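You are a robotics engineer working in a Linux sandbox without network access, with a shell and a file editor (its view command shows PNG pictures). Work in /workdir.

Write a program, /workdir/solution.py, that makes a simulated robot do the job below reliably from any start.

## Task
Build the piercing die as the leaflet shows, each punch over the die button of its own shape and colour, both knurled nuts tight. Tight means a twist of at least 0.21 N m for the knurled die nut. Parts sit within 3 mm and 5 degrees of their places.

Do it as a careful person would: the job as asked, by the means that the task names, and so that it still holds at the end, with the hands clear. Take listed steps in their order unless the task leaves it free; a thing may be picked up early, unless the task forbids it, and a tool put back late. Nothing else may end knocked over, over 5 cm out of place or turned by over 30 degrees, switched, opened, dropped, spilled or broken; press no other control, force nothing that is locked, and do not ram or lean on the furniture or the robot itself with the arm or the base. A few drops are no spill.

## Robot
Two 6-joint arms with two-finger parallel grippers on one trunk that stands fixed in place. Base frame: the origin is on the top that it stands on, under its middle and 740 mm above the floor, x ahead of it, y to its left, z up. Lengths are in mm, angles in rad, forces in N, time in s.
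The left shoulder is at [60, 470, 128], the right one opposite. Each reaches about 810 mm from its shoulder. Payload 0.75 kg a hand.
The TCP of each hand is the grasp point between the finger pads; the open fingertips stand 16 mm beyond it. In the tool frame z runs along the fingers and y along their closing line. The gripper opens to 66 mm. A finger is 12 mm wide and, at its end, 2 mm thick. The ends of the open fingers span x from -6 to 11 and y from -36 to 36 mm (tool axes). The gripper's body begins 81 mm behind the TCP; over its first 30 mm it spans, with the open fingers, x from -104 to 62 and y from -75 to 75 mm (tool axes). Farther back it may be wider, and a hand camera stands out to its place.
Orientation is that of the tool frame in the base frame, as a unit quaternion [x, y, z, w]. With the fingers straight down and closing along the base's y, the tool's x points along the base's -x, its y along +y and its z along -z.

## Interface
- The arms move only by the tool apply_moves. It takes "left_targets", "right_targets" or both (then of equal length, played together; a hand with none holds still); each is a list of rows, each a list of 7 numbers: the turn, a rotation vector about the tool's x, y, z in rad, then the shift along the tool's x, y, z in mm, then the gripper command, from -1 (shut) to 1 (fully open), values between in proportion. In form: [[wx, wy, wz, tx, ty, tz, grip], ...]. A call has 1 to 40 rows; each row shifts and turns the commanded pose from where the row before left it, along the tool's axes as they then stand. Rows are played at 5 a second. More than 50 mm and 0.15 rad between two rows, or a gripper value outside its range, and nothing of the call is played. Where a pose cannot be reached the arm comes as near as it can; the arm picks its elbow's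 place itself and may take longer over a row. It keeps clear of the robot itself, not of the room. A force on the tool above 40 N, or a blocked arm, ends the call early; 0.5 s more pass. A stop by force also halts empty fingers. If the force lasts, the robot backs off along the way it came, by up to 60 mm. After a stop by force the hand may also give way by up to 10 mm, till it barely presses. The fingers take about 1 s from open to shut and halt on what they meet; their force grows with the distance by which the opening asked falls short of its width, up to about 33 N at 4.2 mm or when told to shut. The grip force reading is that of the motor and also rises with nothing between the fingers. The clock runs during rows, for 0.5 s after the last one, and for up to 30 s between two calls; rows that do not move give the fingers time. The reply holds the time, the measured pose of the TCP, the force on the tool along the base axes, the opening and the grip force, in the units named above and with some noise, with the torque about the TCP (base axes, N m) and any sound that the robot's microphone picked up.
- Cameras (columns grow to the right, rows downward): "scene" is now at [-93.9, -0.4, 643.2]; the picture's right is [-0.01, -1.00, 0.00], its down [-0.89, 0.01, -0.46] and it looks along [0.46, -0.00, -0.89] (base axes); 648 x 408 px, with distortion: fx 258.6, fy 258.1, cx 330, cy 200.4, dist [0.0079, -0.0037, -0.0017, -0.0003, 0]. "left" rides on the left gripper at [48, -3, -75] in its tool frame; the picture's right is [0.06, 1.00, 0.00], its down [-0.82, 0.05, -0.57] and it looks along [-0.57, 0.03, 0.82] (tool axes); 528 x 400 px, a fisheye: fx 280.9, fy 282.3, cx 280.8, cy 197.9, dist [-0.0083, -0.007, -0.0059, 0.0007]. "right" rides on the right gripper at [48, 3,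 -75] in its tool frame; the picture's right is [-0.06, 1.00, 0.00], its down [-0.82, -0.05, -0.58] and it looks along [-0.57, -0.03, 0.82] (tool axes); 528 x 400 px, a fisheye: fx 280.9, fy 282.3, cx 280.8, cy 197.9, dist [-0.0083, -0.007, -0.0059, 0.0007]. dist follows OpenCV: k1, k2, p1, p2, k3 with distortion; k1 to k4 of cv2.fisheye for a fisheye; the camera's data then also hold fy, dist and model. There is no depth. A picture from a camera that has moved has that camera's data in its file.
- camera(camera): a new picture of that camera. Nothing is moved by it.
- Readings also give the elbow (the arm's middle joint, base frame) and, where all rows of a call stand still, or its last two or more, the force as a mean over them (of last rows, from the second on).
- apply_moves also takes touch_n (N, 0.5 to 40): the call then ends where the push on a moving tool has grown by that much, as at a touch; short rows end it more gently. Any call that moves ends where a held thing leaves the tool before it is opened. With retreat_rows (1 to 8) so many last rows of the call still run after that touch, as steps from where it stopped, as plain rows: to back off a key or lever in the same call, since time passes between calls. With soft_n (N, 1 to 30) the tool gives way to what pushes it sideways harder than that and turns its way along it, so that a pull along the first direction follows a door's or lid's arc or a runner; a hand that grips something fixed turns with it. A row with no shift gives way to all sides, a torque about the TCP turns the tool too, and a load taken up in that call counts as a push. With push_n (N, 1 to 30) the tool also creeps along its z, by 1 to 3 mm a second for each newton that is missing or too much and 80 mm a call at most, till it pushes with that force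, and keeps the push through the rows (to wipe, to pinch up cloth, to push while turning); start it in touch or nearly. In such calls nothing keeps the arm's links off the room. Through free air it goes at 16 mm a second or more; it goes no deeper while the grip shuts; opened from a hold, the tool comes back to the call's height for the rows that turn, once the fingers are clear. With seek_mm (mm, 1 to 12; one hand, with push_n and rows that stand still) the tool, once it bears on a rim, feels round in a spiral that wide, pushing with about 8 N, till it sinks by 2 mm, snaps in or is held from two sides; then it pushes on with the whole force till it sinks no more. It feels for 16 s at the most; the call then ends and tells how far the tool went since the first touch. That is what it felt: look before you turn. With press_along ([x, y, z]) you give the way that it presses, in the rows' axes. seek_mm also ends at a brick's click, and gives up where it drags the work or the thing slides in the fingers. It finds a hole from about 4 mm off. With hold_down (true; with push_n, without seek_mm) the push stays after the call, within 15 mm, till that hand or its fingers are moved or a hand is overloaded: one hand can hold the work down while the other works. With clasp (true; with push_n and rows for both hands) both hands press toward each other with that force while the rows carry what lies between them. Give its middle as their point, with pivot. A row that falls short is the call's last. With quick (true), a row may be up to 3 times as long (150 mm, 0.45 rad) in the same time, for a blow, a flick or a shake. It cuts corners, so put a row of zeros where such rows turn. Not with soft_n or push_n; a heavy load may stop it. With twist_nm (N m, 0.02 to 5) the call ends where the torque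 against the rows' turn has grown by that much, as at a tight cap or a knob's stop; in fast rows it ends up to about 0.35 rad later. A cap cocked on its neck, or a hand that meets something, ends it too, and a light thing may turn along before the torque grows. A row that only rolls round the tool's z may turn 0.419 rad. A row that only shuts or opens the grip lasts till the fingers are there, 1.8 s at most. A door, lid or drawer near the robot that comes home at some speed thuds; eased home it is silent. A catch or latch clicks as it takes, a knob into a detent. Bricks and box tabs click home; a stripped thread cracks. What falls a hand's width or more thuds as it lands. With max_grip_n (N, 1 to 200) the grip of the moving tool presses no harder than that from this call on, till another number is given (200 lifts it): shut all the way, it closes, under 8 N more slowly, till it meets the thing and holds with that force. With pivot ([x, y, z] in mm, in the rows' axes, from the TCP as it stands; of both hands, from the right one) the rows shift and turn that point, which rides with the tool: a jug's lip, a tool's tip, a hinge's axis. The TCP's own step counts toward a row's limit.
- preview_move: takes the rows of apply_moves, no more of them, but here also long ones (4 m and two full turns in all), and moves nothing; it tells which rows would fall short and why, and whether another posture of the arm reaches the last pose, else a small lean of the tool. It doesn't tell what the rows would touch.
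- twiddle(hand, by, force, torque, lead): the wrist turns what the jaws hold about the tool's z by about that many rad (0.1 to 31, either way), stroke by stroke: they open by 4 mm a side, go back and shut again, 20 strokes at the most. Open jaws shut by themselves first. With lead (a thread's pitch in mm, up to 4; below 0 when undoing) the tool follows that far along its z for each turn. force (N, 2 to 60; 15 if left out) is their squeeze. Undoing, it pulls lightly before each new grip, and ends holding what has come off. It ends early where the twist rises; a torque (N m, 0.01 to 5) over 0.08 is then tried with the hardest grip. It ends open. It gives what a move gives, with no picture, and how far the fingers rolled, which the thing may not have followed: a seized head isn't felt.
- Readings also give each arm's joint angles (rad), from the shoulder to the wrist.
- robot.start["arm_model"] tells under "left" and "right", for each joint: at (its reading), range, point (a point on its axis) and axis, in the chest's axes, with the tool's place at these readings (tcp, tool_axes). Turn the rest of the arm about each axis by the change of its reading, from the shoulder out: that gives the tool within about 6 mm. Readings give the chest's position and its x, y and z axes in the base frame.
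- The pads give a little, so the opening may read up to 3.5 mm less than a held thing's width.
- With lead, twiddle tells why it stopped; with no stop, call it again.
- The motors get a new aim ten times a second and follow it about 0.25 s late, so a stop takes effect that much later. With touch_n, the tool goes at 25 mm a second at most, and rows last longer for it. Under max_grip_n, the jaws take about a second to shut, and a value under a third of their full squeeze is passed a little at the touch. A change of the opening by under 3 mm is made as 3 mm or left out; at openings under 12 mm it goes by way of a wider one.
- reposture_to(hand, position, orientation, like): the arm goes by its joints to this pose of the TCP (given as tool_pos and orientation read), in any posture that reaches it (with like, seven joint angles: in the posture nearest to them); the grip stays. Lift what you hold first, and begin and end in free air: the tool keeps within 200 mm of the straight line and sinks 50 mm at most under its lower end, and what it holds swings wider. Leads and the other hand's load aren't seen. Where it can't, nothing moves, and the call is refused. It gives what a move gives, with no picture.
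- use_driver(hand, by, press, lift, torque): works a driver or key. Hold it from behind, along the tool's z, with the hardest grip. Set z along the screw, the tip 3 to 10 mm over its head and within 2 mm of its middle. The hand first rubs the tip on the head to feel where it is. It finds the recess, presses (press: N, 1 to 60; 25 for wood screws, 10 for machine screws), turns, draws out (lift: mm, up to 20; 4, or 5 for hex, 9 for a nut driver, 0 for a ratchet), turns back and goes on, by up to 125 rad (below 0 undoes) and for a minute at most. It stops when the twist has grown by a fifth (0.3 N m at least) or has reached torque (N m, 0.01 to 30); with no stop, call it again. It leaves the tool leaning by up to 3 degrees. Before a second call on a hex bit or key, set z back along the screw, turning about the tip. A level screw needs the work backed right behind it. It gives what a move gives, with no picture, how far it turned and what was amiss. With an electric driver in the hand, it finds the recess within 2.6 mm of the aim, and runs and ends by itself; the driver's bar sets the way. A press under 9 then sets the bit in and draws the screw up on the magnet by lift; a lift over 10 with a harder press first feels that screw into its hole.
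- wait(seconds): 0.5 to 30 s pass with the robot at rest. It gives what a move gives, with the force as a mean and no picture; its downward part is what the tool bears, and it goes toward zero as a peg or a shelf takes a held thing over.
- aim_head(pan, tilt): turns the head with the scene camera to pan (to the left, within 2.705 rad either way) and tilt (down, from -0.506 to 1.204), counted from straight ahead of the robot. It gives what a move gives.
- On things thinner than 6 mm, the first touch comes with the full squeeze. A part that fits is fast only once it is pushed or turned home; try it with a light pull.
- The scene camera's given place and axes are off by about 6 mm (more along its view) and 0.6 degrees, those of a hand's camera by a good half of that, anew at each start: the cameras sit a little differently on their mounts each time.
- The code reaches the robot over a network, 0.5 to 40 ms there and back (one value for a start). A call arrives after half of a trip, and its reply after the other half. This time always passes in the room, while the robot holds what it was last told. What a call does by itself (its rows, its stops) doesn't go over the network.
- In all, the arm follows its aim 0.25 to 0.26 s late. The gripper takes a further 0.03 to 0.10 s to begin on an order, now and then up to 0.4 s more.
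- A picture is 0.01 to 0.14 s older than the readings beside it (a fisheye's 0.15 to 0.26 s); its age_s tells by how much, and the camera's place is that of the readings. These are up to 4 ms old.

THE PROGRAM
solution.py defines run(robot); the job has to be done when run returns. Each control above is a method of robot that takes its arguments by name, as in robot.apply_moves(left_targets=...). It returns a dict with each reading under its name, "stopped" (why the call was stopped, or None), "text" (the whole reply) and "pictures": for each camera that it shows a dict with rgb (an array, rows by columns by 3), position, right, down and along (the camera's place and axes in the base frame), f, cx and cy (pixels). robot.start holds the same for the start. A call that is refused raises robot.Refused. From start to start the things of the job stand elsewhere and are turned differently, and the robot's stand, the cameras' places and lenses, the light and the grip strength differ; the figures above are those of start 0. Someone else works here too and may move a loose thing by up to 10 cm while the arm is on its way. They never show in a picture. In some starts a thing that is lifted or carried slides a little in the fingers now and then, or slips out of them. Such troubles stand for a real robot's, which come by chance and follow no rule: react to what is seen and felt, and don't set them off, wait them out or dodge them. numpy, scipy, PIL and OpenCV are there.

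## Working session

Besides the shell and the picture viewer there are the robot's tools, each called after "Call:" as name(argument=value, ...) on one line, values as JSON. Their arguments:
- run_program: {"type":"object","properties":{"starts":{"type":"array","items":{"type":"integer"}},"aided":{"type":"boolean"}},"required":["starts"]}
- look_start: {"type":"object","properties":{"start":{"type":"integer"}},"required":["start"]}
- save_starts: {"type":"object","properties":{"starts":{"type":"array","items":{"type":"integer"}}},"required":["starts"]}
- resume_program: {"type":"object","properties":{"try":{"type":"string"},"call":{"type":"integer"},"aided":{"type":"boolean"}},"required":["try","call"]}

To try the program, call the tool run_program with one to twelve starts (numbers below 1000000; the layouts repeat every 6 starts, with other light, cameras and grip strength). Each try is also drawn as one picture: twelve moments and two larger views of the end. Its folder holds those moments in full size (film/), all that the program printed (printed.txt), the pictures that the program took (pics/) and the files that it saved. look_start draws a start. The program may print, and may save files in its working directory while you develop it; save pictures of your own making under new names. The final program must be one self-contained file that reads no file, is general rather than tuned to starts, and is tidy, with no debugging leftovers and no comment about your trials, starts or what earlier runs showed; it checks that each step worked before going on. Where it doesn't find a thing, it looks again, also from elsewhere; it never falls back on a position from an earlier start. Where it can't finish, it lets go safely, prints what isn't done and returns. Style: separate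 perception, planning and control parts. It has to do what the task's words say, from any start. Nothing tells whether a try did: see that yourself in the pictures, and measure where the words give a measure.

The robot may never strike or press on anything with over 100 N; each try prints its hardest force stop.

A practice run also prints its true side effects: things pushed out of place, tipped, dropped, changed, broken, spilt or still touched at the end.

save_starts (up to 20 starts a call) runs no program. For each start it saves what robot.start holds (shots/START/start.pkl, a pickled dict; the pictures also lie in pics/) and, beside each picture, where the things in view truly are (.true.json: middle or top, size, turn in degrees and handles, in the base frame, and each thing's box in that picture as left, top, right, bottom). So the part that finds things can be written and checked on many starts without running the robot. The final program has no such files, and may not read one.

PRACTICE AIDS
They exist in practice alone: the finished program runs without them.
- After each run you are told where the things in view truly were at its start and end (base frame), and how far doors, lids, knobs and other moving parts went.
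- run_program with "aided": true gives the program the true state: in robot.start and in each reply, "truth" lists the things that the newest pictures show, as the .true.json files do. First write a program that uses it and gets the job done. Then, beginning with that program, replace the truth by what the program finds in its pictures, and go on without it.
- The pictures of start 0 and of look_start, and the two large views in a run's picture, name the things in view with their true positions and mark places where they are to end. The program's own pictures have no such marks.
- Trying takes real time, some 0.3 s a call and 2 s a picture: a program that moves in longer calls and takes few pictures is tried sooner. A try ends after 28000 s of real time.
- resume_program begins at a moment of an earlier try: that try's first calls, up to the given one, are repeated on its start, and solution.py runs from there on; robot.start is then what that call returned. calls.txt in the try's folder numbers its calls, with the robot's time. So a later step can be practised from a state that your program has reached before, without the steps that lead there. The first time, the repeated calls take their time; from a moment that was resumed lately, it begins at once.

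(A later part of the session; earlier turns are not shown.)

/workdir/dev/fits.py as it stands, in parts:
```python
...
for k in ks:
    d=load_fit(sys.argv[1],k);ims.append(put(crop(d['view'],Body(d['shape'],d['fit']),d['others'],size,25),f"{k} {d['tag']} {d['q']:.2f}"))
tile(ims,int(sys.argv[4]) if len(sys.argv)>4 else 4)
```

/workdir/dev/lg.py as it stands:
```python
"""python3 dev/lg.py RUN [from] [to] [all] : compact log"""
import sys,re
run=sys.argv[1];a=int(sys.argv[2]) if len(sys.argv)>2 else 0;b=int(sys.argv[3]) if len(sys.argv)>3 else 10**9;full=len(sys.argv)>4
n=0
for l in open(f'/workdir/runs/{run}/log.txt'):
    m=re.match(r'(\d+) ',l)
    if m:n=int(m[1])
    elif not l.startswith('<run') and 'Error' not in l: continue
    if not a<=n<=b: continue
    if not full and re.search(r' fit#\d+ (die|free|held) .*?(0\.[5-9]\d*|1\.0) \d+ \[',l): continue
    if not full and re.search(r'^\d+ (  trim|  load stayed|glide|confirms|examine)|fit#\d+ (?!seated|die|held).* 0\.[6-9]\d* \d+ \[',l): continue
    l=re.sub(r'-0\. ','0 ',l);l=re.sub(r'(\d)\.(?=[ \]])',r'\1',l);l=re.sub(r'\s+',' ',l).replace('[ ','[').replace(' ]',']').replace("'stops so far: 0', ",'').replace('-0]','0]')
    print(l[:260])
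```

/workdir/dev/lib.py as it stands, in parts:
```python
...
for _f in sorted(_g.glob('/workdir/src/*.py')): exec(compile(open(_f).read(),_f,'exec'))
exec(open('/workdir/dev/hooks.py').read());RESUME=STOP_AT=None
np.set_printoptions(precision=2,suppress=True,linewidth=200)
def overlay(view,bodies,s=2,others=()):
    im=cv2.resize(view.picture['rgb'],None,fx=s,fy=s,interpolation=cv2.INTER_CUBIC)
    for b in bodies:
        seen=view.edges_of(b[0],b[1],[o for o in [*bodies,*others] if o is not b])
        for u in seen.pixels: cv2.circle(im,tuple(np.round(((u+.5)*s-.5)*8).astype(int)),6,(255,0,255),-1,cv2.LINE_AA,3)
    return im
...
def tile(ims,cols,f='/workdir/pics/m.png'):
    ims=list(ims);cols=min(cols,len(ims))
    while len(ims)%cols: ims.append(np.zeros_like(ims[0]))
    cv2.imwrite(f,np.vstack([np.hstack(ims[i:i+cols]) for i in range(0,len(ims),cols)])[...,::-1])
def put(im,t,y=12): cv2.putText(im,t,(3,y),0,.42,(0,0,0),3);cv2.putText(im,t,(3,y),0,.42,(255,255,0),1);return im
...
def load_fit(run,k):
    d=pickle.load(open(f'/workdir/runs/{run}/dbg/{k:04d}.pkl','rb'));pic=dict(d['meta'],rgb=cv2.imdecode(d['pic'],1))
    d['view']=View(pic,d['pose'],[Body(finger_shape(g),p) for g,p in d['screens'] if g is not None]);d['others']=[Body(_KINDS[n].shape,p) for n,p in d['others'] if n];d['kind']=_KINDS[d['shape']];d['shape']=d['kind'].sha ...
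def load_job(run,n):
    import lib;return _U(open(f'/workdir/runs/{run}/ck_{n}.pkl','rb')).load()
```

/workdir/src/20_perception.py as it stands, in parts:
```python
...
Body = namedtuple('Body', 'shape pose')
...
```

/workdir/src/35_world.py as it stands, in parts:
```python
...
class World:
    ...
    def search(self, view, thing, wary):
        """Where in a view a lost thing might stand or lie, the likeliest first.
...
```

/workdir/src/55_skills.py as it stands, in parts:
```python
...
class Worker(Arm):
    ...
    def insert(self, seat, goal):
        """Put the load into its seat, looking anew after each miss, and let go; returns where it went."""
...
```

View /workdir/runs/028_start31/film.png

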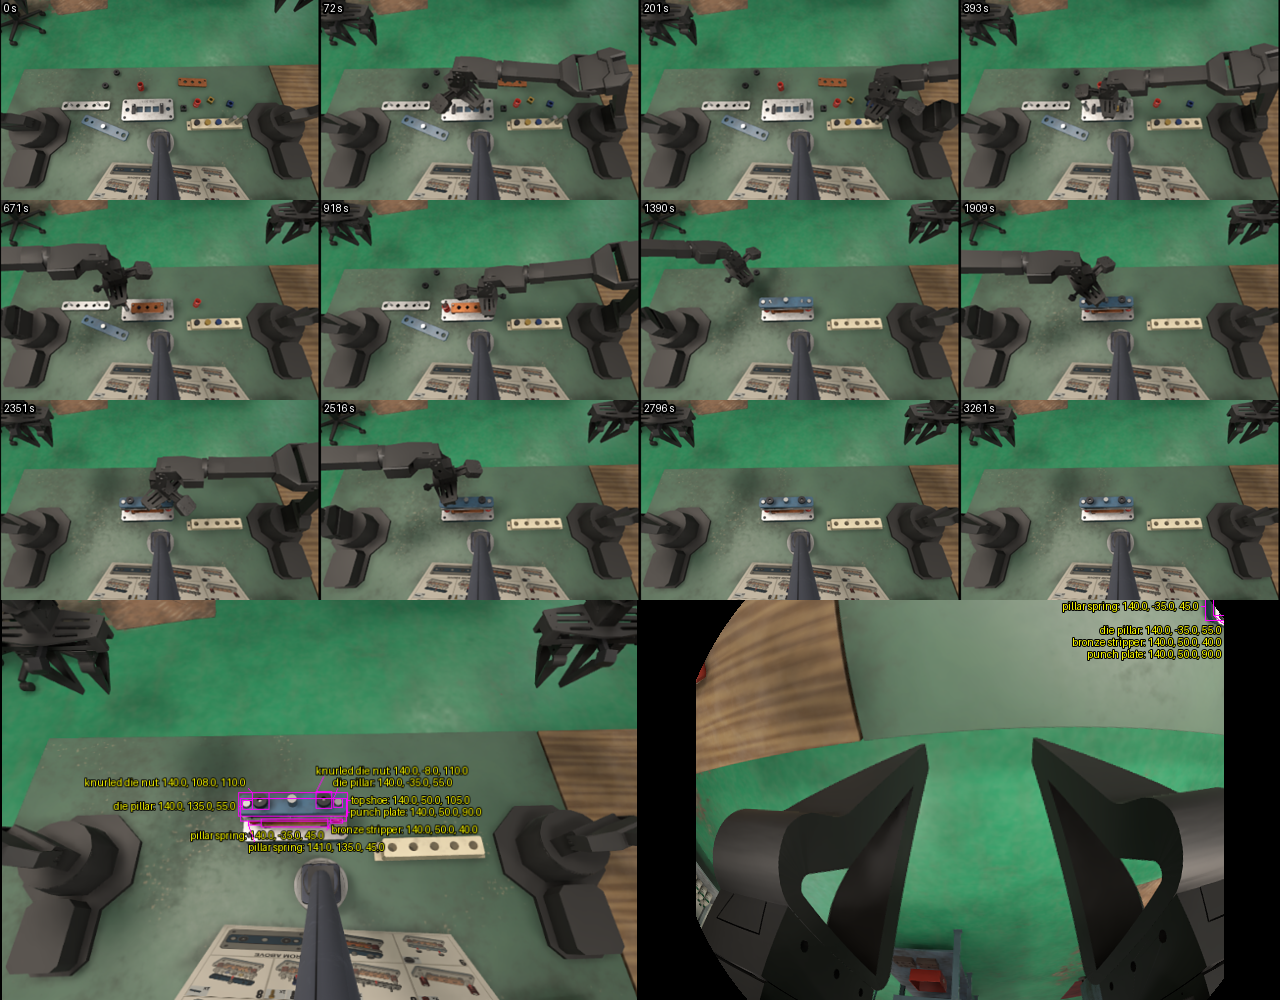

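```bash
cd /workdir && sed -n '/^Seat = \|^class Seat/,$p' src/10_shapes.py; cat > dev/nuts.py <<'E'
"""per tightening and stroke: roll range, peak twists, tips at end"""
import sys,re
for run in sys.argv[1:]:
    print('==',run);st=[];line=''
    for l in open(f'/workdir/runs/{run}/log.txt'):
        m=re.match(r'(\d+) wind \[(.*?)\] roll (\S+) lag (\S+) twist (\S+) F \[(.*?)\] (\S+)',l)
        if m: st.append((float(m[3]),float(m[5]),float(m[7]),m[2].split()))
        elif ' stroke ' in l:
            if line: print(line)
            line=l.split()[0]+': '
        elif 'WALKED' in l: line+='W'
        elif 'SETBACK' in l and line: line+=' SETBACK'
        elif ' eased ' in l: line+=' e'
        elif ' turned ' in l and st:
            line+=f'[{abs(st[-1][0]-st[0][0]):.1f} {max(s[1] for s in st):.2f} y{float(st[-1][3][1]):.0f} z{float(st[-1][3][2]):.0f}]'.replace('0.','.');st=[]
    print(line)
E
python3 dev/nuts.py 028_start31 028_start30
```

```text
Seat = namedtuple('Seat', 'kind place entry release doubt', defaults=(0, 1))
SIDES = (-1, 1)
STEPS = [
    [Seat(PILLAR, shift(side * PILLAR_X, 0, 4), 18) for side in SIDES],
    [Seat(BUTTONS[name], shift(x, 0, 12), 10, 4) for name, x in STATION_X.items()],
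    [Seat(STRIPPER, shift(0, 0, BLOCK_TOP), 15)],
    [Seat(SPRING, shift(side * PILLAR_X, 0, BASE_TOP), 83) for side in SIDES],
    [Seat(PLATE, shift(0, 0, 67), 38)],
    [Seat(PUNCHES[name], shift(x, 0, 39), 40) for name, x in STATION_X.items()],
    [Seat(SHOE, shift(0, 0, 89), 24)],
    [Seat(NUT, shift(side * STUD_X, 0, 101), 12, 9) for side in SIDES],
]

# Twists are read from the wrist's motor, so they include its own friction.
STIFF_TWIST, LEAST_TWIST, SNUG_TWIST, FIRM_TWIST = 0.3, 0.33, 0.36, 0.43
# The nuts are done up in turn, so that the shoe stays level: the one most of its way, the other until it
# bears and back a little, then both hard.  run: how far a nut is turned at most.  ease: how far back again.
Tightening = namedtuple('Tightening', 'seat twist run ease', defaults=(FIRM_TWIST, 90, 0))
FIRST_NUT, SECOND_NUT = STEPS[-1]
TIGHTENINGS = [Tightening(FIRST_NUT, SNUG_TWIST, 27, 3.5), Tightening(SECOND_NUT, SNUG_TWIST, ease=3.5),
               Tightening(FIRST_NUT), Tightening(SECOND_NUT), Tightening(FIRST_NUT)]
== 028_start31
1358: [4.9 .14 y-1 z108][4.9 .13 y-2 z109][4.9 .13 y-2 z107][1.8 .09 y-2 z109][4.9 .14 y-2 z108][2.2 .11 y-2 z110]
1543: [5.0 .14 y114 z109][5.1 .15 y116 z109][5.0 .15 y115 z110][5.1 .12 y114 z109][5.0 .13 y115 z110][5.1 .12 y112 z110][5.0 .12 y115 z109][1.7 .44 y114 z110] e
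1810: [4.9 .12 y-0 z109][4.9 .12 y-1 z108][4.1 .42 y-2 z106]
1913: [5.0 .52 y113 z108]W[.6 .39 y117 z110][1.1 .42 y115 z110]
2006: [4.9 .37 y-1 z105]W[.7 .30 y-2 z121] SETBACK
2097: W[.5 .33 y-3 z108][4.6 .39 y-2 z104] e
2191: W[.6 .36 y117 z110][.0 .38 y114 z110] e
2242: W[.7 .41 y-2 z109]W[.8 .36 y-1 z108][.1 .41 y-1 z112]
2313: [3.0 .48 y114 z109]
2354: W[4.2 .36 y-4 z109] SETBACK
2427: [2.7 .38 y-1 z108] e
2489: [.5 .48 y117 z109] e
2531: [4.9 .49 y-1 z107][1.2 .44 y-0 z110]
2606: [3.3 .48 y115 z110]
2648: W[3.8 .38 y-1 z107][4.9 .40 y-2 z107]W[1.5 .39 y-4 z109]W[.9 .47 y-1 z110][.2 .35 y-2 z111]
== 028_start30
1259: [4.9 .10 y-5 z111][4.9 .12 y-7 z110][4.9 .14 y-7 z110][4.9 .16 y-8 z109][4.9 .16 y-8 z110][2.2 .06 y-7 z112]
1451: [5.0 .15 y109 z109][5.0 .13 y108 z109][5.0 .13 y108 z110][5.0 .13 y107 z109][5.0 .15 y108 z109][5.0 .14 y109 z108][5.0 .14 y108 z110][1.2 .40 y108 z111] e
1710: [4.9 .15 y-7 z108][4.9 .27 y-7 z111][.5 .57 y-7 z111]
1804: [2.6 .43 y108 z109]
1844: [.0 .56 y-7 z111]
```

```bash
cd /workdir && cat > dev/nuts2.py <<'E'
import sys,re
run,a,b=sys.argv[1],int(sys.argv[2]),int(sys.argv[3]);line=''
for l in open(f'/workdir/runs/{run}/log.txt'):
    if not l[0].isdigit() or not a<=int(l.split()[0])<=b: continue
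    m=re.match(r'(\d+) wind \[(.*?)\] roll (\S+) lag (\S+) twist (\S+) F \[(.*?)\] (\S+)',l)
    if m:
        p=[float(x) for x in m[2].split()];line+=f' {m[3]}:{float(m[5])*100:.0f}/{m[4]}'+(f'({p[0]:.0f},{p[1]:.0f},{p[2]:.0f} g{m[7]})' if len(sys.argv)>4 else '')
    elif ' turned ' in l: print(l.split()[0],line);line=''
E
python3 dev/nuts2.py 028_start31 2006 2070 p; python3 dev/nuts2.py 028_start31 2531 2800; python3 dev/nuts2.py 028_start30 1740 1900; python3 dev/nuts.py 028_start32 028_start33 028_start34 028_start35 | awk 'NR%6!=2 && NR%6!=3'
```

```text
2046  -2.43:37/20(153,-2,111 g27.0) -2.34:27/15(152,-2,110 g27.3) -2.15:15/6(152,-2,109 g27.0) -1.89:28/19(153,-2,109 g27.0) -1.72:18/11(152,-2,109 g27.3) -1.49:36/24(152,-2,108 g26.7) -1.4:30/23(151,-2,108 g27.0) -1.24:25/12(152,-1,108 g27.3) -1.05:15/7(153,-2,107 g26.7) -0.8:27/23(154,-2,107 g27.3) -0.62:16/15(154,-2,107 g27.0) -0.38:31/23(153,-2,107 g27.0) -0.24:18/14(153,-2,107 g27.3) -0.0:16/13(153,-2,107 g26.7) 0.25:30/21(153,-2,107 g27.3) 0.39:20/14(153,-2,107 g27.3) 0.6:37/25(153,-2,106 g26.7) 0.68:32/18(153,-2,106 g27.0) 0.79:26/24(153,-2,106 g27.3) 0.96:11/9(152,-2,106 g27.0) 1.24:29/18(153,-2,106 g27.0) 1.38:17/13(153,-2,106 g27.3) 1.62:22/15(152,-2,106 g26.7) 1.82:23/16(152,-2,106 g27.3) 2.02:15/8(152,-2,106 g27.0) 2.27:35/19(152,-1,105 g27.0) 2.36:32/14(152,-1,105 g27.3) 2.47:18/12(152,-1,105 g27.3)
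2060  -2.37:11/6(157,0,120 g27.0) -2.1:30/19(157,-1,120 g26.7) -1.98:7/13(157,-1,120 g27.0) -1.65:3/6(163,-2,121 g25.9)
2570  -2.44:35/26 -2.34:49/31 -2.3:26/22 -2.11:21/18 -1.9:25/23 -1.72:36/27 -1.62:26/22 -1.44:16/13 -1.2:30/27 -1.06:25/21 -0.87:4/4 -0.53:22/19 -0.32:9/11 -0.01:20/17 0.22:11/13 0.5:28/23 0.66:16/9 0.9:28/22 1.05:20/23 1.28:17/14 1.52:27/21 1.69:19/13 1.9:39/30 1.96:34/23 2.06:26/23 2.24:9/11 2.46:37/27
2590  -2.42:3/2 -2.09:28/24 -1.94:9/12 -1.64:29/19 -1.5:17/15 -1.27:40/28 -1.23:44/33
2632  2.51:11/21 2.21:6/25 1.86:3/20 1.51:13/20 1.22:10/21 0.9:12/19 0.61:21/15 0.38:15/16 0.1:14/20 -0.17:25/18 -0.36:24/13 -0.56:32/11 -0.69:37/10 -0.77:46/3 -0.81:48/4
2678  -2.41:5/11 -2.07:21/22 -1.84:13/9 -1.56:23/19 -1.34:5/10 -1.0:24/19 -0.79:15/14 -0.53:22/20 -0.29:5/10 0.04:22/21 0.26:19/18 0.5:29/25 0.66:18/16 0.89:38/36 0.98:34/27 1.09:26/26 1.27:30/22 1.43:1/7
2718  -2.42:13/10 -2.15:32/28 -2.02:24/21 -1.84:17/20 -1.59:28/23 -1.43:18/14 -1.2:37/28 -1.12:31/25 -1.0:24/22 -0.8:5/7 -0.48:25/25 -0.29:3/7 0.05:23/22 0.25:17/17 0.49:27/23 0.65:13/17 0.93:29/20 1.07:27/20 1.23:13/15 1.5:28/25 1.66:18/13 1.88:34/28 1.97:38/27 2.04:34/21 2.12:25/20 2.3:11/9 2.45:40/31
2743  0.58:21/18 0.78:16/11 1.01:27/24 1.15:22/20 1.33:27/21 1.48:33/21 1.57:31/22 1.68:24/18 1.84:17/15 2.05:34/27 2.13:39/27
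2765  -2.42:16/8 -2.21:36/32 -2.15:33/25 -2.07:27/17 -1.94:15/17 -1.73:36/33 -1.69:47/33 -1.64:29/27 -1.54:33/27
2780  -2.45:12/13 -2.21:35/23
1768  -2.41:10/4 -2.1:2/8 -1.75:8/7 -1.42:2/7 -1.07:8/11 -0.73:7/6 -0.39:1/7 -0.04:9/10 0.28:13/10 0.57:1/10 0.92:10/10 1.24:10/8 1.56:14/6 1.84:16/7 2.09:26/18 2.28:11/9 2.47:27/23
1787  -2.44:27/26 -2.24:16/6 -2.0:42/32 -1.95:54/30 -1.91:57/30
1828  2.52:13/-9 2.23:13/-8 1.93:10/-5 1.62:13/-10 1.32:11/-7 1.02:19/-9 0.78:21/-20 0.56:30/-23 0.4:22/-16 0.19:33/-26 0.07:35/-28 -0.03:42/-26 -0.07:43/-25
1859  -2.44:56/34 -2.4:52/31
== 028_start32
1854: [4.9 .11 y64 z109][4.8 .29 y63 z109][.6 .47 y64 z110]
1942: [2.6 .43 y-52 z111]
1983: [.0 .63 y64 z111]
== 028_start33
2057: [5.1 .12 y56 z109][4.8 .49 y56 z110]
2130: [3.0 .46 y-60 z110]
2171: [.2 .46 y57 z110]
== 028_start34
1840: [4.9 .15 y109 z109][4.9 .38 y109 z109][.4 .47 y109 z110]
1930: [2.7 .44 y-7 z109]
1971: [.5 .44 y109 z110]
== 028_start35
1845: [4.9 .13 y12 z109][4.9 .12 y10 z111][1.0 .51 y11 z111]
1939: [2.6 .50 y-104 z111]
1981: [1.0 .49 y11 z109]
```

```bash
cd /workdir && python3 dev/lg.py 028_start31 1995 2070 | grep -v " wind " | cut -c1-170; echo; python3 dev/lg.py 028_start31 1340 2800 | grep -E "round nut" | cut -c1-120 | awk 'NR<9 || NR>22'; sed -n '/^def nut_shape/,/^def /p' src/10_shapes.py
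```

```text
1995 fit#243 seated nut 0.74 129 [0.4 -0.2 0 0 0 0] 
1995 CHECKPOINT tightening the nuts robot 2285s real 4712s 
2006 stroke -2.4699959066642037 2.4800040933357965 
2013 round nut [-0.08 -1.2 -0.01] [-0.1 -0.1 0] lead [-3 -39 -9 -2 7 -1] F [1 11 -4] 
2015 gap 27.0 
2046 turned [152.2 -1.1 104.9] roll 2.47 lag 12 twist 0.18 F [1 4 6] 27.3 
2054 round nut [-3.33 0.3 -6.14] [-0.3 -0.2 0] lead [-28 -81 -17 -34 -5 -21] F [-5 27 -12] 
2056 gap 27.0 
2060 WALKED None 6.073443163881183 
2060 turned [162.8 -2.1 120.6] roll -1.65 lag 6 twist 0.03 F [1 2 3] 25.9 
2061 lost aim ['stops so far: 2, the hardest at 40 N', 'stopped in row 1 (right hand): the held thing left the tool; the commanded pose is now the measured one'] 
2062 rebase ['stops so far: 2, the hardest at 40 N'] [-4.7 4.2 23.7 -3.2 -0.5 0.1] 
2068 round nut [11.84 -1.27 10.91] [1 -1.3 0] lead [31 47 3 43 -7 8] F [10 -12 26] 
2069 gap 0.0 
2070 SETBACK the nut is not between the fingers 

1365 round nut [-0.08 -0.26 -0.07] [0.5 0 0] lead [0 -49 -1 -1 -12 -3] F [1 7 -6] 
1397 round nut [0.73 -1.22 -0.44] [-0.4 0.1 0] lead [-1 -6 -4 2 -6 -5] F [-2 -18 -4] 
1428 round nut [-0.16 -0.18 -0.55] [0.4 0.3 0] lead [-3 -4 -7 -1 -3 3] F [-3 -16 -4] 
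1461 round nut [-0.28 -0.4 -1.44] [-0.4 -0.7 0] lead [0 -5 -9 -2 2 -5] F [-4 -17 -3] 
1482 round nut [-0.12 -1.21 -0.47] [0.2 -0.2 0] lead [-2 -42 -4 1 -9 -6] F [0 4 -5] 
1514 round nut [0.1 0.24 -0.07] [0.8 -0.4 0] lead [-4 -43 -5 2 6 -7] F [2 13 -3] 
1550 round nut [-0.25 0.04 -0.26] [-0.1 0.6 0] lead [-4 -63 18 7 -2 3] F [4 -14 -1] 
1581 round nut [0.67 0.97 -0.58] [0.2 -0.2 0] lead [-4 -30 12 9 -3 2] F [-1 8 1] 
2054 round nut [-3.33 0.3 -6.14] [-0.3 -0.2 0] lead [-28 -81 -17 -34 -5 -21] F [-5 27 -12] 
2068 round nut [11.84 -1.27 10.91] [1 -1.3 0] lead [31 47 3 43 -7 8] F [10 -12 26] 
2104 round nut [-0.44 -1.06 -0.12] [-0.1 -0.7 0] lead [0 -49 -3 -1 -5 1] F [2 2 -10] 
2121 round nut [0.97 -0.14 -0.87] [0.2 -0.2 0] lead [2 -1 -2 -2 -6 3] F [-2 -5 4] 
2173 round nut [-0.65 -0.12 -1.04] [-0.1 0 0] lead [1 -55 5 2 -5 2] F [-1 1 -9] 
2198 round nut [-0.1 0.83 0.28] [0.1 0.2 0] lead [12 -83 36 0 8 21] F [3 -8 -4] 
2216 round nut [-0.25 -0.47 -0.47] [-0.1 0.5 0] lead [15 -54 31 6 0 12] F [0 4 2] 
2225 round nut [-0.08 0.02 0.23] [0 0.2 0] lead [16 -85 34 -2 10 24] F [3 -11 -2] 
2249 round nut [0.36 -2.1 -0.12] [-0.3 -0.4 0] lead [3 0 -2 -3 3 9] F [0 2 5] 
2269 round nut [0.11 0.7 -2.01] [-0.5 0.3 0] lead [1 -12 6 0 -10 7] F [-4 -19 -3] 
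2288 round nut [0.1 0.52 0.82] [0.4 -0.2 0] lead [1 -46 3 4 6 8] F [3 20 0] 
2320 round nut [0.32 -0.47 -0.09] [-0.2 0.1 0] lead [18 -84 36 2 3 26] F [4 -15 1] 
2361 round nut [0.14 -0.07 0.58] [0.5 0.3 0] lead [2 -47 1 -3 -6 5] F [0 4 -5] 
2398 round nut [13.95 -6.07 -1.32] [-1 -1 0] lead [63 -58 -18 59 -44 9] F [20 -11 -3] 
2434 round nut [0.43 0.19 0.17] [0.4 0.1 0] lead [-2 -2 -6 0 3 -6] F [0 1 6] 
2471 round nut [0.69 -1.03 1.18] [0 -0.8 0] lead [0 -45 -6 0 -1 -2] F [1 -1 -7] 
2496 round nut [-0.5 -0.1 -0.04] [0.1 0.4 0] lead [21 -91 40 2 3 34] F [4 -15 0] 
2513 round nut [-0.31 0.39 0.83] [0.2 0.2 0] lead [18 -56 34 -1 10 32] F [1 0 3] 
2538 round nut [-2.47 0.82 0.09] [0.6 0.5 0] lead [-1 -42 -3 0 1 1] F [3 22 2] 
2578 round nut [-0.18 0.29 0.76] [-0.1 0.5 0] lead [-2 -24 -9 0 -6 -6] F [-2 -6 -4] 
2613 round nut [-0.21 -0.04 -0.08] [-0.4 0.2 0] lead [15 -94 36 -1 7 29] F [1 -12 0] 
2655 round nut [0.74 0.04 -0.18] [0.4 -0.3 0] lead [1 1 -11 1 4 2] F [1 1 6] 
2686 round nut [0.07 0.34 0.22] [0.1 0.9 0] lead [2 -3 -14 0 9 6] F [-1 -4 0] 
2727 round nut [-0.06 -0.77 -0.61] [-0.7 -0.7 0] lead [3 -5 -11 -2 -6 0] F [-2 -8 0] 
2751 round nut [-0.54 -0.27 -0.2] [0.1 -0.6 0] lead [-1 -42 -7 -8 2 -1] F [0 9 -5] 
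2773 round nut [-0.62 0.59 0.97] [0.6 0.3 0] lead [-2 -40 -9 -1 9 7] F [2 18 -2] 
def nut_shape():
    shape = Shape(1.2, roughness=0.15)
    shape.rod(27.4, 7.5, 19)
    shape.rim(8.6, 19, label='bore')
    shape.rod(18, 0, 7.5, top=0)
    return shape


def robot_shape(shoulders):
```

```bash
cd /workdir && python3 dev/lg.py 028_start33 70 480 | grep -E "leg|grasp|gap|load|held|lined|MISS|SETBACK|down|HOME|CHECK|search|seated" | cut -c1-150 | head -70
```

```text
81 grasp [-0.48 0.02 -0.38] [0.3 0.3 0.2] lead [-1 -19 2 3 -2 -2] F [8 -5 -3] 
83 gap 15.1 
93 load SLID [0.32, 0.38, 0.4, 0.45] [0 0.6 -1.7 0 0 0] 
93 fit#20 held pillar 0.38 172 [0.6 0.2 -1.7 0 0 0] 
97 load WIDE [0.4, 0.39, 0.43, 0.57] [-2.5 -0.7 2.5 0 0.8 0] 
129 lined [0.93 -1.03 3.8] [0.3 -0.2 0.1] lead [-1 -11 -6 12 -3 -6] F [0 2 1] 
135 MISS 0 
141 load SWUNG [0.29, 0.41, 0.49, 0.53] [0 0.6 -0.3 0 1.6 0] 
141 fit#26 held pillar 0.49 178 [0.5 0.3 -0.2 1.6 0.4 0] 
146 fit#28 held pillar 0.49 178 [0 0 0 0 0 0] 
169 lined [0.36 -0.39 1.51] [0.3 -0.7 0.1] lead [-1 -12 -3 16 0 -12] F [0 6 -3] 
173 MISS 1 
179 load SLID [0.25, 0.53, 0.54] [0 0.1 0.7 0 0 0] 
206 lined [0.24 -1.15 3.61] [-0.2 0.5 -0.2] lead [-2 -11 -4 14 2 -6] F [-1 6 -2] 
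211 MISS 2 
217 load SLID [0.35, 0.47, 0.54, 0.54] [0 0 0.4 0 0 0] 
217 fit#32 held pillar 0.47 178 [0 0 0.4 0 0 0] 
243 lined [0.09 -0.32 3.05] [0 -0.4 0] lead [-2 -13 -4 15 -1 -7] F [-1 4 0] 
248 MISS 3 
254 load SWUNG [0.39, 0.41, 0.53] [-0.1 0.2 -0.9 0.1 1.7 0] 
259 fit#36 held pillar 0.48 179 [0 0 0 0 0 0] 
284 lined [-0.59 -0.75 2.7] [-0.1 0.7 0.1] lead [0 -10 -4 15 2 -8] F [2 -6 2] 
289 MISS 4 
295 fit#38 held pillar 0.47 181 [0 0 0 0 0 0] 
316 lined [-0.01 -0.98 2.46] [-0.6 0.5 -0.2] lead [-2 -10 -4 14 4 -8] F [0 -2 2] 
321 MISS 5 
327 load SLID [0.31, 0.51, 0.51] [0 -0.1 0.5 0 0 0] 
344 lined [0.35 -0.99 3.6] [0.7 -0.3 0.1] lead [-3 -10 -5 14 3 -12] F [0 4 0] 
349 MISS 6 
372 lined [0.33 -0.4 3.18] [-0.3 0.9 0.1] lead [-3 -8 -6 13 2 -10] F [-1 4 0] 
377 MISS 7 
378 SETBACK the pillar does not go in 
382 load SLID [0.33, 0.5, 0.58] [0 -0.1 0.7 0 0 0] 
390 set down [1.17 -2.24 1.47] [-0.4 -0.1 0.1] lead [-6 6 5 12 19 -12] F [4 -2 11] 
397 CHECKPOINT fitting the pillar robot 445s real 475s 
398 leg pillar left final 0.0 [233.4 314.4 73 0 0 -45.2] 
412 grasp [-0.07 0.29 -1.03] [0.1 0.2 0.1] lead [2 5 -6 7 12 -4] F [-1 2 2] 
414 gap 15.1 
454 lined [-0.05 0.52 3.33] [0.5 -0.7 -0.3] lead [-4 -9 -9 11 7 -11] F [-1 3 -1] 
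467 down [0.36 0.79 -0.06] [0 0.2 -0.2] lead [-1 13 9 6 4 -4] F [3 -13 19] 
469 load SLID [0.44, 0.51, 0.54] [0 0.1 -0.2 -0.1 0 0] 
469 HOME? [0.7 0.1 -0.2 0.2 0.2 -0.2] 
474 fit#56 seated pillar 0.78 136 [0.1 -0.2 0 0 0 0] 
474 CHECKPOINT fitting the pillar robot 529s real 561s 
475 leg pillar left final 2.5 [150 297.7 69.5 15.7 -15.7 89] 
```

```bash
cd /workdir && grep -E "fit#(1[5-9]|2[0-4]) " runs/028_start33/log.txt | cut -c1-110; grep -E "fit#(4[5-9]|5[0-3]) held" runs/028_start33/log.txt | cut -c1-110; cat > /tmp/v.py <<'E'
import sys;sys.path.insert(0,'/workdir/dev')
from lib import *
ims=[]
for k in map(int,sys.argv[2].split(',')):
    d=load_fit(sys.argv[1],k);v=d['view']
    im=overlay(v,[Body(d['shape'],d['fit'])],2)
    ims.append(put(im[120:720,380:740].copy(),f"{k} {d['tag']} {d['q']:.2f}"))
tile(ims,4)
E
python3 /tmp/v.py 028_start33 19,20,22,28; sed -n '/^def pillar_shape/,/^def /p' src/10_shapes.py
```

```text
68 fit#15 pillar 0.91 122 [-2.3 -4.  -0.4 -0.  -0.   0. ]
71 fit#16 pillar 0.9 122 [-0.2 -0.1 -0.5 -0.   0.   0. ]
73 fit#17 pillar 0.88 139 [ 0.2  0.5  0.5  0.1  0.  -0. ]
77 fit#18 pillar 0.81 142 [-0.   0.   0.5  0.   0.   0. ]
84 fit#19 held pillar 0.51 124 [-0.4  0.1  0.   0.  -0.   0. ]
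93 fit#20 held pillar 0.38 172 [ 0.6  0.2 -1.7  0.  -0.   0. ]
93 fit#21 die 0.87 236 [-0.1 -0.3 -0.3  0.   0.   0. ]
97 fit#22 held pillar 0.57 178 [-1.4  2.3  2.5  0.7  0.2  0. ]
97 fit#23 die 0.87 263 [-0.   0.1 -0.1 -0.   0.   0. ]
102 fit#24 held pillar 0.57 178 [-0.  -0.   0.  -0.   0.1  0. ]
415 fit#48 held pillar 0.56 124 [-0.5 -0.4  0.  -0.   0.  -0. ]
423 fit#49 held pillar 0.5 173 [ 0.5  0.1 -0.   0.  -0.1  0. ]
428 fit#51 held pillar 0.59 173 [ 0.   0.  -0.   0.  -0.1 -0. ]
469 fit#53 held pillar 0.51 135 [ 0.1  0.  -0.2 -0.   0.1  0. ]
def pillar_shape():
    shape = Shape()
    shape.rod(15.9, 1.5, 99.6, top=0)
    shape.rim(15.9, 99.6, rise=2)
    shape.rim(13.8, 101.4)
    shape.fill(polygon(13.8, 12), 0, 101.4)
    return shape


def button_shape(kind):
```

View /workdir/pics/m.png

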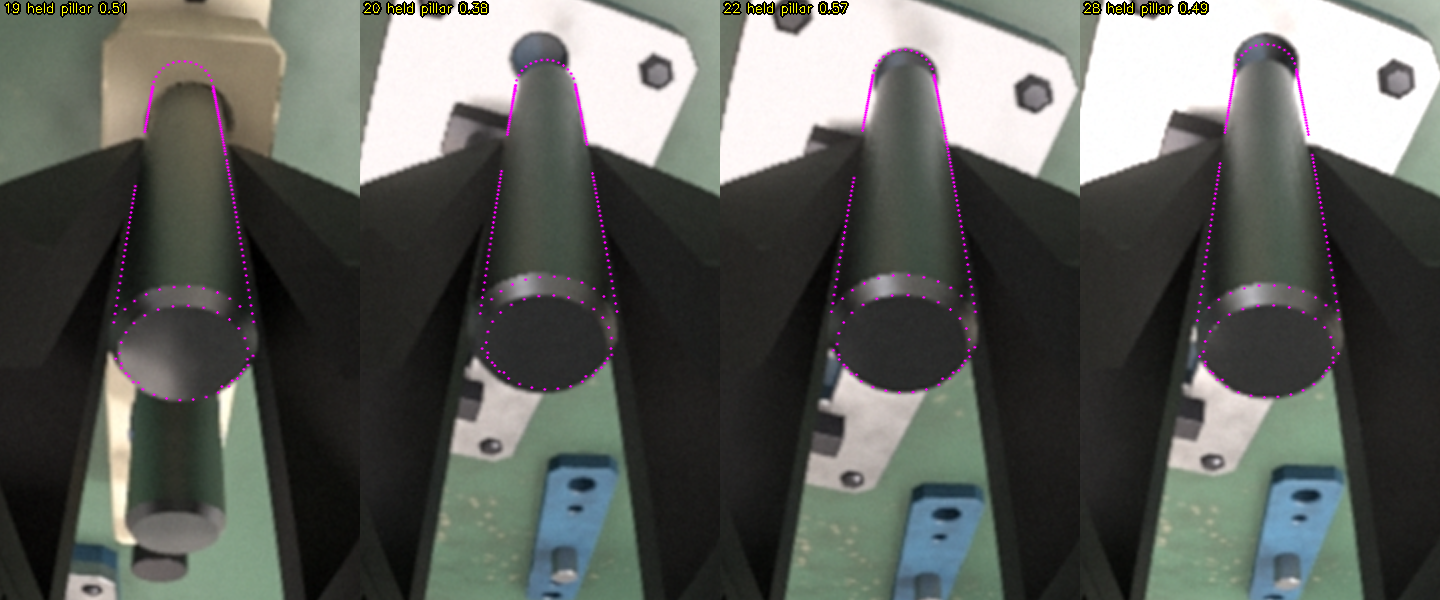

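```bash
cd /workdir && cat > /tmp/w.py <<'E'
import re,glob
for f in sorted(glob.glob('/workdir/runs/02[5-8]*/log.txt')):
    L=open(f).read().splitlines()
    for i,l in enumerate(L):
        if re.search('load (WIDE|SWUNG|SLID)',l):
            kind=re.search(r'fit#(\d+) held ([a-z ]+)',L[i+1])
            if 'WIDE' not in l and 'pillar' not in kind[2]: continue
            if '028_start33' in f and 100<int(l.split()[0])<390: continue
            nxt=next((m[0] for x in L[i+1:] for m in [re.search('MISS \d|HOME|SETBACK|set down|caught',x)] if m),'')
            if 'HOME' in L[i+3] or 'HOME' in L[i+2]: continue
            print(f.split('/')[3],kind[1],kind[2],re.sub(r'\s+',' ',l),nxt)
E
python3 /tmp/w.py | cut -c1-150
```

```text
025_start18 19 pillar  88 load SLID [0.49, 0.56, 0.63] [-0. 0.2 -0.5 -0. -0. -0. ] HOME
025_start18 32 pillar  151 load SLID [0.59, 0.69, 0.72] [ 0. -0. -1.1 -0.1 -0. -0. ] HOME
025_start18 157 diamond punch  896 load WIDE [0.49, 0.55, 0.6, 0.71] [ 0. -0.1 -0.7 0. -0.9 6.4] HOME
025_start19 38 pillar  232 load SLID [0.58, 0.72, 0.77] [ 0. 0.1 -2.5 -0. -0. 0. ] MISS 0
025_start19 42 pillar  276 load SLID [0.54, 0.69, 0.74] [ 0. 0. -1.6 -0. -0. 0. ] MISS 1
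025_start19 44 pillar  318 load SLID [0.61, 0.73, 0.73] [ 0. -0.1 1.2 -0. 0. 0. ] HOME
025_start20 18 pillar  81 load WIDE [0.43, 0.42, 0.43, 0.52] [-2.3 -0.5 0.7 0. 2. -0. ] MISS 0
025_start20 23 pillar  122 load SLID [0.35, 0.39, 0.46, 0.44] [-0. 0.1 -0.3 -0.1 -0. -0. ] MISS 1
025_start20 25 pillar  157 load SLID [0.31, 0.42, 0.44, 0.44] [ 0. -0.1 0.6 -0. -0. 0. ] MISS 2
025_start20 27 pillar  182 load SLID [0.36, 0.44, 0.5, 0.45] [ 0. -0. 1.5 -0. -0. 0. ] MISS 3
025_start20 29 pillar  212 load SWUNG [0.36, 0.42, 0.48, 0.54] [ 0. 0.3 1.6 0.1 -4.8 0. ] HOME
025_start20 42 pillar  295 load SLID [0.52, 0.63, 0.65] [-0. -0.2 0.8 -0.1 0. 0. ] HOME
025_start20 232 nut  1334 load WIDE [0.18, 0.42, 0.49, 0.67] [ 3.8 -0.2 0.6 -0. -0.5 -0. ] set down
026_start19 23 pillar  135 load SLID [0.68, 0.77, 0.82] [-0. -0. 0.6 -0. 0. 0. ] HOME
026_start19 34 pillar  209 load SWUNG [0.44, 0.54, 0.67] [ 0. 0. -0.1 0. -1.1 0. ] HOME
026_start19 142 punch plate  867 load WIDE [0.22, 0.26, 0.35, 0.7] [ 0.1 -0.1 -0.9 -0. -33.5 0.2] SETBACK
026_start21 20 pillar  92 load SWUNG [0.57, 0.58, 0.7] [ 0. -0. -0.6 -0.3 0.7 0. ] HOME
026_start21 34 pillar  176 load SWUNG [0.45, 0.58, 0.71] [-0. -0.3 -0.4 -0.2 -1. -0. ] HOME
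026_start21 205 diamond punch  1168 load WIDE [0.56, 0.57, 0.66, 0.76] [ 0.2 -0.2 0.5 -0.5 5.6 12. ] HOME
026_start22 20 pillar  94 load SLID [0.64, 0.74, 0.81] [-0. -0. 0.4 -0.2 0. 0. ] MISS 0
026_start22 24 pillar  137 load SWUNG [0.66, 0.7, 0.81] [-0. -0. -0.5 0. 1.7 -0. ] HOME
026_start23 19 pillar  90 load SLID [0.47, 0.56, 0.58] [-0. 0.3 -0.3 0.1 -0. -0. ] HOME
026_start23 36 pillar  208 load SLID [0.52, 0.69, 0.78] [-0. -0. 0.8 0.1 0. -0. ] HOME
028_start30 19 pillar  88 load SWUNG [0.29, 0.39, 0.67] [ 0. 0.4 0.1 0.3 -1.8 0. ] HOME
028_start30 36 pillar  195 load SWUNG [0.6, 0.64, 0.76] [-0.1 0. 0. 0.4 -0.8 0. ] HOME
028_start31 19 pillar  88 load SLID [0.29, 0.38, 0.45, 0.42] [ 0. 0.3 -0.7 0.1 -0. 0. ] HOME
028_start31 33 pillar  168 load SLID [0.6, 0.71, 0.73] [ 0. 0. -0.3 0.1 0. -0. ] HOME
028_start31 134 punch plate  860 load WIDE [0.15, 0.21, 0.38, 0.71] [ 0.1 -0.2 -0.9 -0. -32.5 0.1] HOME
028_start33 20 pillar  93 load SLID [0.32, 0.38, 0.4, 0.45] [-0. 0.6 -1.7 0. -0. 0. ] MISS 0
028_start33 22 pillar  97 load WIDE [0.4, 0.39, 0.43, 0.57] [-2.5 -0.7 2.5 0. 0.8 0. ] MISS 0
028_start33 62 pillar  497 load SLID [0.49, 0.52, 0.6] [ 0. -0.1 0.1 -0.2 -0. 0. ] HOME
028_start33 64 pillar  502 load SWUNG [0.59, 0.59, 0.68] [-0. -0.3 -0.1 -0.5 0.5 0. ] HOME
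028_start34 20 pillar  95 load SLID [0.62, 0.67, 0.72] [-0. -0.1 0.2 -0.3 -0. -0. ] HOME
028_start34 33 pillar  167 load SLID [0.33, 0.67, 0.68] [-0. 0.2 -6.7 0. -0. -0. ] HOME
028_start34 76 stripper  480 load WIDE [0.3, 0.33, 0.38, 0.76] [ 0.3 0. -1.2 0. -33.4 0. ] SETBACK
028_start35 19 pillar  90 load SWUNG [0.41, 0.49, 0.61] [ 0. 0. 0.1 0.2 -1.8 0. ] HOME
028_start35 32 pillar  162 load SWUNG [0.56, 0.64, 0.8] [ 0. -0.1 0.1 -0. -2.3 -0. ] HOME/tmp/w.py:9: SyntaxWarning: invalid escape sequence '\d'
  nxt=next((m[0] for x in L[i+1:] for m in [re.search('MISS \d|HOME|SETBACK|set down|caught',x)] if m),'')
```

```bash
cd /workdir && python3 dev/lg.py 028_start34 1205 1300 | grep -vE "fit#|grasp|gap" | cut -c1-210 | head -40; python3 dev/lg.py 028_start31 570 720 | grep -E "leg|load|held|lined|sunk|MISS|down|HOME" | cut -c1-130 | head -36
```

```text
1209 lined [-0.19 -1.02 5.12] [-0.3 0.3 0] lead [-4 -12 -13 16 2 -5] F [0 2 0] 
1216 sunk [0.29 -0.34 -5.16] [-1.4 0.4 0] lead [-3 -2 -10 17 4 -6] F [-4 -18 -5] 
1218 caught [150.2 -7.2 111.9] roll 1.71 lag 6 twist 0.08 F [-1 -6 0] 26.6 
1222 CHECKPOINT fitting the nut robot 1441s real 1673s 
1223 leg nut right [255 0 0 0 0 0.9] 15.8 [-13.8 -97 19.9 7.9 7.9 -89.8] 
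1243 preview right hand would fall short: row 6, 7, 8, 9, 10, 11, 12, 13, 14, 15, 16, 17, 18, 19 (row 6: joint 6 at its end (1 is at the shoulder); short by 7.0 mm and 0.0 rad; another posture of the arm reache
1244 preview right hand would fall short: row 7, 8, 9, 10, 11, 12, 13, 14, 15, 16, 17, 18 (row 7: joint 6 at its end (1 is at the shoulder); short by 24.0 mm and 0.017 rad; another posture of the arm reaches th
1245 preview right hand would fall short: row 7, 8, 9, 10, 11, 12, 13, 14, 15, 17, 19 (row 7: joint 6 at its end (1 is at the shoulder); short by 24.0 mm and 0.017 rad; another posture of the arm reaches the la
1246 preview right hand would fall short: row 7, 8, 9, 10, 11, 12, 13, 14, 15, 16, 19, 22 (row 7: joint 6 at its end (1 is at the shoulder); short by 21.0 mm and 0.0 rad; another posture of the arm reaches the 
1247 preview right hand would fall short: row 6, 7, 8, 9, 10, 11, 12, 13, 14, 15, 16, 17, 18, 19 (row 6: joint 6 at its end (1 is at the shoulder); short by 7.0 mm and 0.0 rad; another posture of the arm reache
1248 preview right hand would fall short: row 7, 8, 9, 10, 11, 12, 13, 14, 15, 16, 17, 18 (row 7: joint 6 at its end (1 is at the shoulder); short by 24.0 mm and 0.017 rad; another posture of the arm reaches th
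1249 preview right hand would fall short: row 7, 8, 9, 10, 11, 12, 13, 14, 15, 17, 19 (row 7: joint 6 at its end (1 is at the shoulder); short by 24.0 mm and 0.017 rad; another posture of the arm reaches the la
1250 preview right hand would fall short: row 7, 8, 9, 10, 11, 12, 13, 14, 15, 16, 19, 22 (row 7: joint 6 at its end (1 is at the shoulder); short by 21.0 mm and 0.0 rad; another posture of the arm reaches the 
1251 preview right hand would fall short: row 6, 7, 8, 9, 10, 11, 12, 13, 14, 15, 16, 17, 18, 19 (row 6: joint 6 at its end (1 is at the shoulder); short by 7.0 mm and 0.0 rad; another posture of the arm reache
1252 preview right hand would fall short: row 7, 8, 9, 10, 11, 12, 13, 14, 15, 16, 17, 18 (row 7: joint 6 at its end (1 is at the shoulder); short by 24.0 mm and 0.017 rad; another posture of the arm reaches th
1253 preview right hand would fall short: row 7, 8, 9, 10, 11, 12, 13, 14, 15, 17, 19 (row 7: joint 6 at its end (1 is at the shoulder); short by 24.0 mm and 0.017 rad; another posture of the arm reaches the la
1254 preview right hand would fall short: row 7, 8, 9, 10, 11, 12, 13, 14, 15, 16, 19, 23 (row 7: joint 6 at its end (1 is at the shoulder); short by 21.0 mm and 0.0 rad; another posture of the arm reaches the 
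1254 SETBACK the right arm finds no way 
1268 set down [0.62 1.54 -0.53] [0.3 -0.2 -0.3] lead [1 16 1 17 7 -16] F [1 5 12] 
1275 CHECKPOINT fitting the nut robot 1511s real 1748s 
1276 leg nut right [255 0 0 0 0 -164.1] 9.5 [182.4 -297.6 20 0 0 45] 
597 lined [0.65 -0.59 4.67] [0 0.3 -0.2] lead [-3 -24 5 16 3 -2] F [1 -7 5] 
601 sunk [0.87 -0.74 2.47] [0.2 0.4 -0.1] lead [-2 -13 4 16 5 -2] F [0 2 4] 
603 sunk [0.43 -0.94 -0.14] [0.5 0.5 -0.2] lead [-3 -13 4 15 7 -1] F [0 2 2] 
603 MISS 0 
634 lined [1.03 -1.3 6.29] [-0.2 -1.1 0.1] lead [-3 -27 3 14 4 -2] F [2 -4 2] 
636 sunk [1.04 -1.38 6.29] [-0.2 -1.1 0] lead [-3 -15 3 14 5 0] F [0 1 3] 
638 sunk [1.2 -1.91 4.45] [-0.1 -1 0.3] lead [-3 -15 3 14 8 -4] F [0 0 4] 
638 MISS 1 
661 lined [-0.18 -0.54 5.11] [-0.2 -0.7 0] lead [-3 -28 3 14 6 -2] F [1 2 -2] 
663 sunk [-0.26 -0.55 5.11] [-0.2 -0.7 0] lead [-3 -16 3 14 6 -2] F [1 -1 4] 
665 sunk [-0.88 -0.23 3.22] [0 -0.6 0.1] lead [-4 -16 1 12 8 -4] F [-1 2 0] 
665 MISS 2 
681 lined [-0.06 -0.81 7.35] [-0.4 -0.1 0.1] lead [-3 -25 1 11 5 0] F [-1 2 0] 
684 sunk [-0.06 -0.83 6.83] [-0.4 -0.1 0] lead [-3 -13 1 11 5 2] F [-2 3 4] 
686 sunk [1.45 -1 4.81] [-0.1 0 0.2] lead [-2 -13 1 11 7 -1] F [0 0 4] 
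686 MISS 3 
717 lined [0.54 -1.08 6.29] [0.3 -1 0.1] lead [-5 -23 -1 15 9 -5] F [0 5 -3] 
```

```bash
cd /workdir && python3 dev/lg.py 028_start31 545 603 all | grep -vE "fit#|trim" | cut -c1-140 | head -30; cat > /tmp/f.py <<'E'
import sys,glob;sys.path.insert(0,'/workdir/dev')
from lib import *
for run in sys.argv[1:]:
    cks=sorted(int(f.split('_')[-1][:-4]) for f in glob.glob(f'/workdir/runs/{run}/ck_*.pkl'))
    for side in ('left','right'):
        out=[]
        for c in cks:
            v=tuple((load_job(run,c).arms[side].friction.values[1]*1e3).round().astype(int).tolist())
            if not out or out[-1][1]!=v: out.append((c,v))
        print(run[-2:],side,' '.join(f'{c}:{",".join(map(str,v))}' for c,v in out))
E
python3 /tmp/f.py 028_start31 028_start30 028_start32 028_start34
```

```text
545 glide 4.0 [0.2 0.26 1.7] [0.1 -0.3 -0.1] lead [-1 -4 5 8 3 -5] F [0 -1 7] 
546 glide 8 [0.28 0.24 1.69] [0.1 -0.3 -0.1] lead [-1 4 10 8 4 -5] F [1 10 12] 
546 down [0.25 0.03 -0.31] [0.1 -0.3 -0.1] lead [-1 4 10 8 4 -5] F [1 10 12] 
548 load stayed [0.7, 0.7, 0.71] [0 -0.1 0 0 0 -0.1] 
548 HOME? [-0.1 -0.1 0 -0.1 -0.1 -0.2] 
553 CHECKPOINT fitting the spring robot 626s real 675s 
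553 costs [[0.4, 1.0], [5.6, 0.4]] 
556 leg spring left final 0.4 [266.9 88.9 43 0 0 -60] 
570 grasp [-0.6 1.08 -0.73] [0.6 -0.1 0.1] lead [-1 -16 15 12 0 1] F [0 2 3] 
572 gap 27.0 
573 load stayed [0.71, 0.7, 0.72] [0.8 0.1 0 0 0 0] 
577 load stayed [0.69, 0.69, 0.7] [0 -0.1 0 -0.1 0 0] 
580 load stayed [0.7, 0.7, 0.7] [0 0 0 -0.1 0 0] 
597 lined [0.65 -0.59 4.67] [0 0.3 -0.2] lead [-3 -24 5 16 3 -2] F [1 -7 5] 
601 sunk [0.87 -0.74 2.47] [0.2 0.4 -0.1] lead [-2 -13 4 16 5 -2] F [0 2 4] 
602 rubbed 1.5 
603 sunk [0.43 -0.94 -0.14] [0.5 0.5 -0.2] lead [-3 -13 4 15 7 -1] F [0 2 2] 
603 MISS 0 
31 left 61:-19,-4,18,2 748:-34,-3,20,3 833:-33,-3,19,3 920:-38,-4,18,2 1000:-34,-4,17,2 1243:-37,-4,16,2 1293:-36,-4,20,2 1346:-33,-4,19,2 1532:-30,-4,19,2 1800:-57,-4,19,2 1995:-61,-4,19,2 2073:-59,-4,19,2 2232:-72,-4,18,2 2403:-73,-4,19,2 2520:-76,-4,19,2 2595:-80,-4,20,2 2637:-79,-4,19,2
31 right 61:-16,-4,17,2 137:-19,-3,20,2 220:-16,-3,18,2 311:-17,-3,20,2 396:-22,-3,18,2 478:-19,-3,20,1 553:-23,-3,19,2 833:-20,-3,20,2 920:-21,-3,20,2 1000:-23,-3,18,2 1082:-22,-3,20,2 1163:-23,-3,20,1 1243:-24,-3,20,1 1532:-16,-3,20,1 1902:-14,-3,20,1 1995:-15,-3,20,1 2073:-1,-3,36,1 2088:-4,-3,36,1 2180:-25,-3,23,1 2232:-24,-3,22,1 2301:-23,-3,19,1 2344:-27,-3,20,1 2403:-31,-3,20,1 2418:-25,-3,20,1 2478:-19,-3,19,1 2520:-20,-3,19,1 2595:-20,-3,20,1
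30 left 61:-1,-3,16,2 681:-11,-3,17,2 760:-6,-3,17,2 828:-11,-2,17,2 1066:-12,-2,17,2 1136:-13,-2,17,2 1188:-11,-2,18,2 1248:-9,-3,18,2 1440:-8,-3,18,2 1700:-18,-3,18,2 1792:-22,-2,19,2 1833:-20,-2,16,2
30 right 61:-15,-4,18,1 137:-10,-3,20,1 235:-15,-3,19,2 354:-16,-3,19,2 443:-14,-3,18,2 539:-20,-3,17,2 605:-21,-3,17,2 908:-17,-3,19,1 982:-19,-3,20,2 1056:-17,-3,20,1 1440:-28,-3,19,1 1700:-27,-3,18,1 1792:-40,-3,20,2 1833:-36,-3,19,2
32 left 61:-19,-2,19,1 139:-16,-3,20,2 217:-18,-3,18,2 375:-18,-3,20,2 400:-19,-3,19,2 489:-22,-3,18,1 502:-20,-3,21,1 596:-16,-3,19,1 673:-21,-3,19,1 743:-19,-3,17,1 816:-19,-3,21,1 997:-12,-3,21,1 1076:-16,-3,19,1 1191:-20,-3,20,1 1264:-19,-3,20,1 1575:-27,-3,19,1 1843:-27,-3,20,1 1931:-26,-3,21,1
32 right 61:-16,-3,17,3 883:-23,-3,18,2 997:-26,-3,19,2 1264:-32,-3,22,2 1321:-22,-4,20,2 1387:-21,-3,19,2 1575:-22,-3,20,2 1843:-37,-3,19,2 1931:-32,-3,17,2 1972:-38,-3,19,2
34 left 61:-15,-4,19,2 139:-15,-3,18,1 203:-15,-3,19,1 285:-18,-3,20,1 379:-15,-3,19,1 458:-16,-3,20,1 500:-20,-3,20,1 572:-13,-3,21,2 652:-13,-3,20,2 730:-16,-3,19,2 802:-14,-3,19,2 812:-15,-3,20,2 957:-15,-3,22,2 1025:-15,-3,19,2 1087:-15,-3,20,1 1158:-14,-3,20,1 1371:-17,-3,19,1 1557:-19,-3,19,1 1829:-18,-3,19,1 1919:-23,-3,18,1 1960:-19,-3,17,1
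34 right 61:-15,-4,19,2 139:-16,-3,19,2 802:-24,-4,20,2 812:-21,-4,19,2 957:-22,-4,27,2 1158:-20,-4,24,2 1222:-20,-4,22,2 1275:-12,-4,22,2 1371:-8,-4,19,2 1829:-22,-4,19,2 1919:-17,-4,18,2 1960:-28,-4,17,2
```

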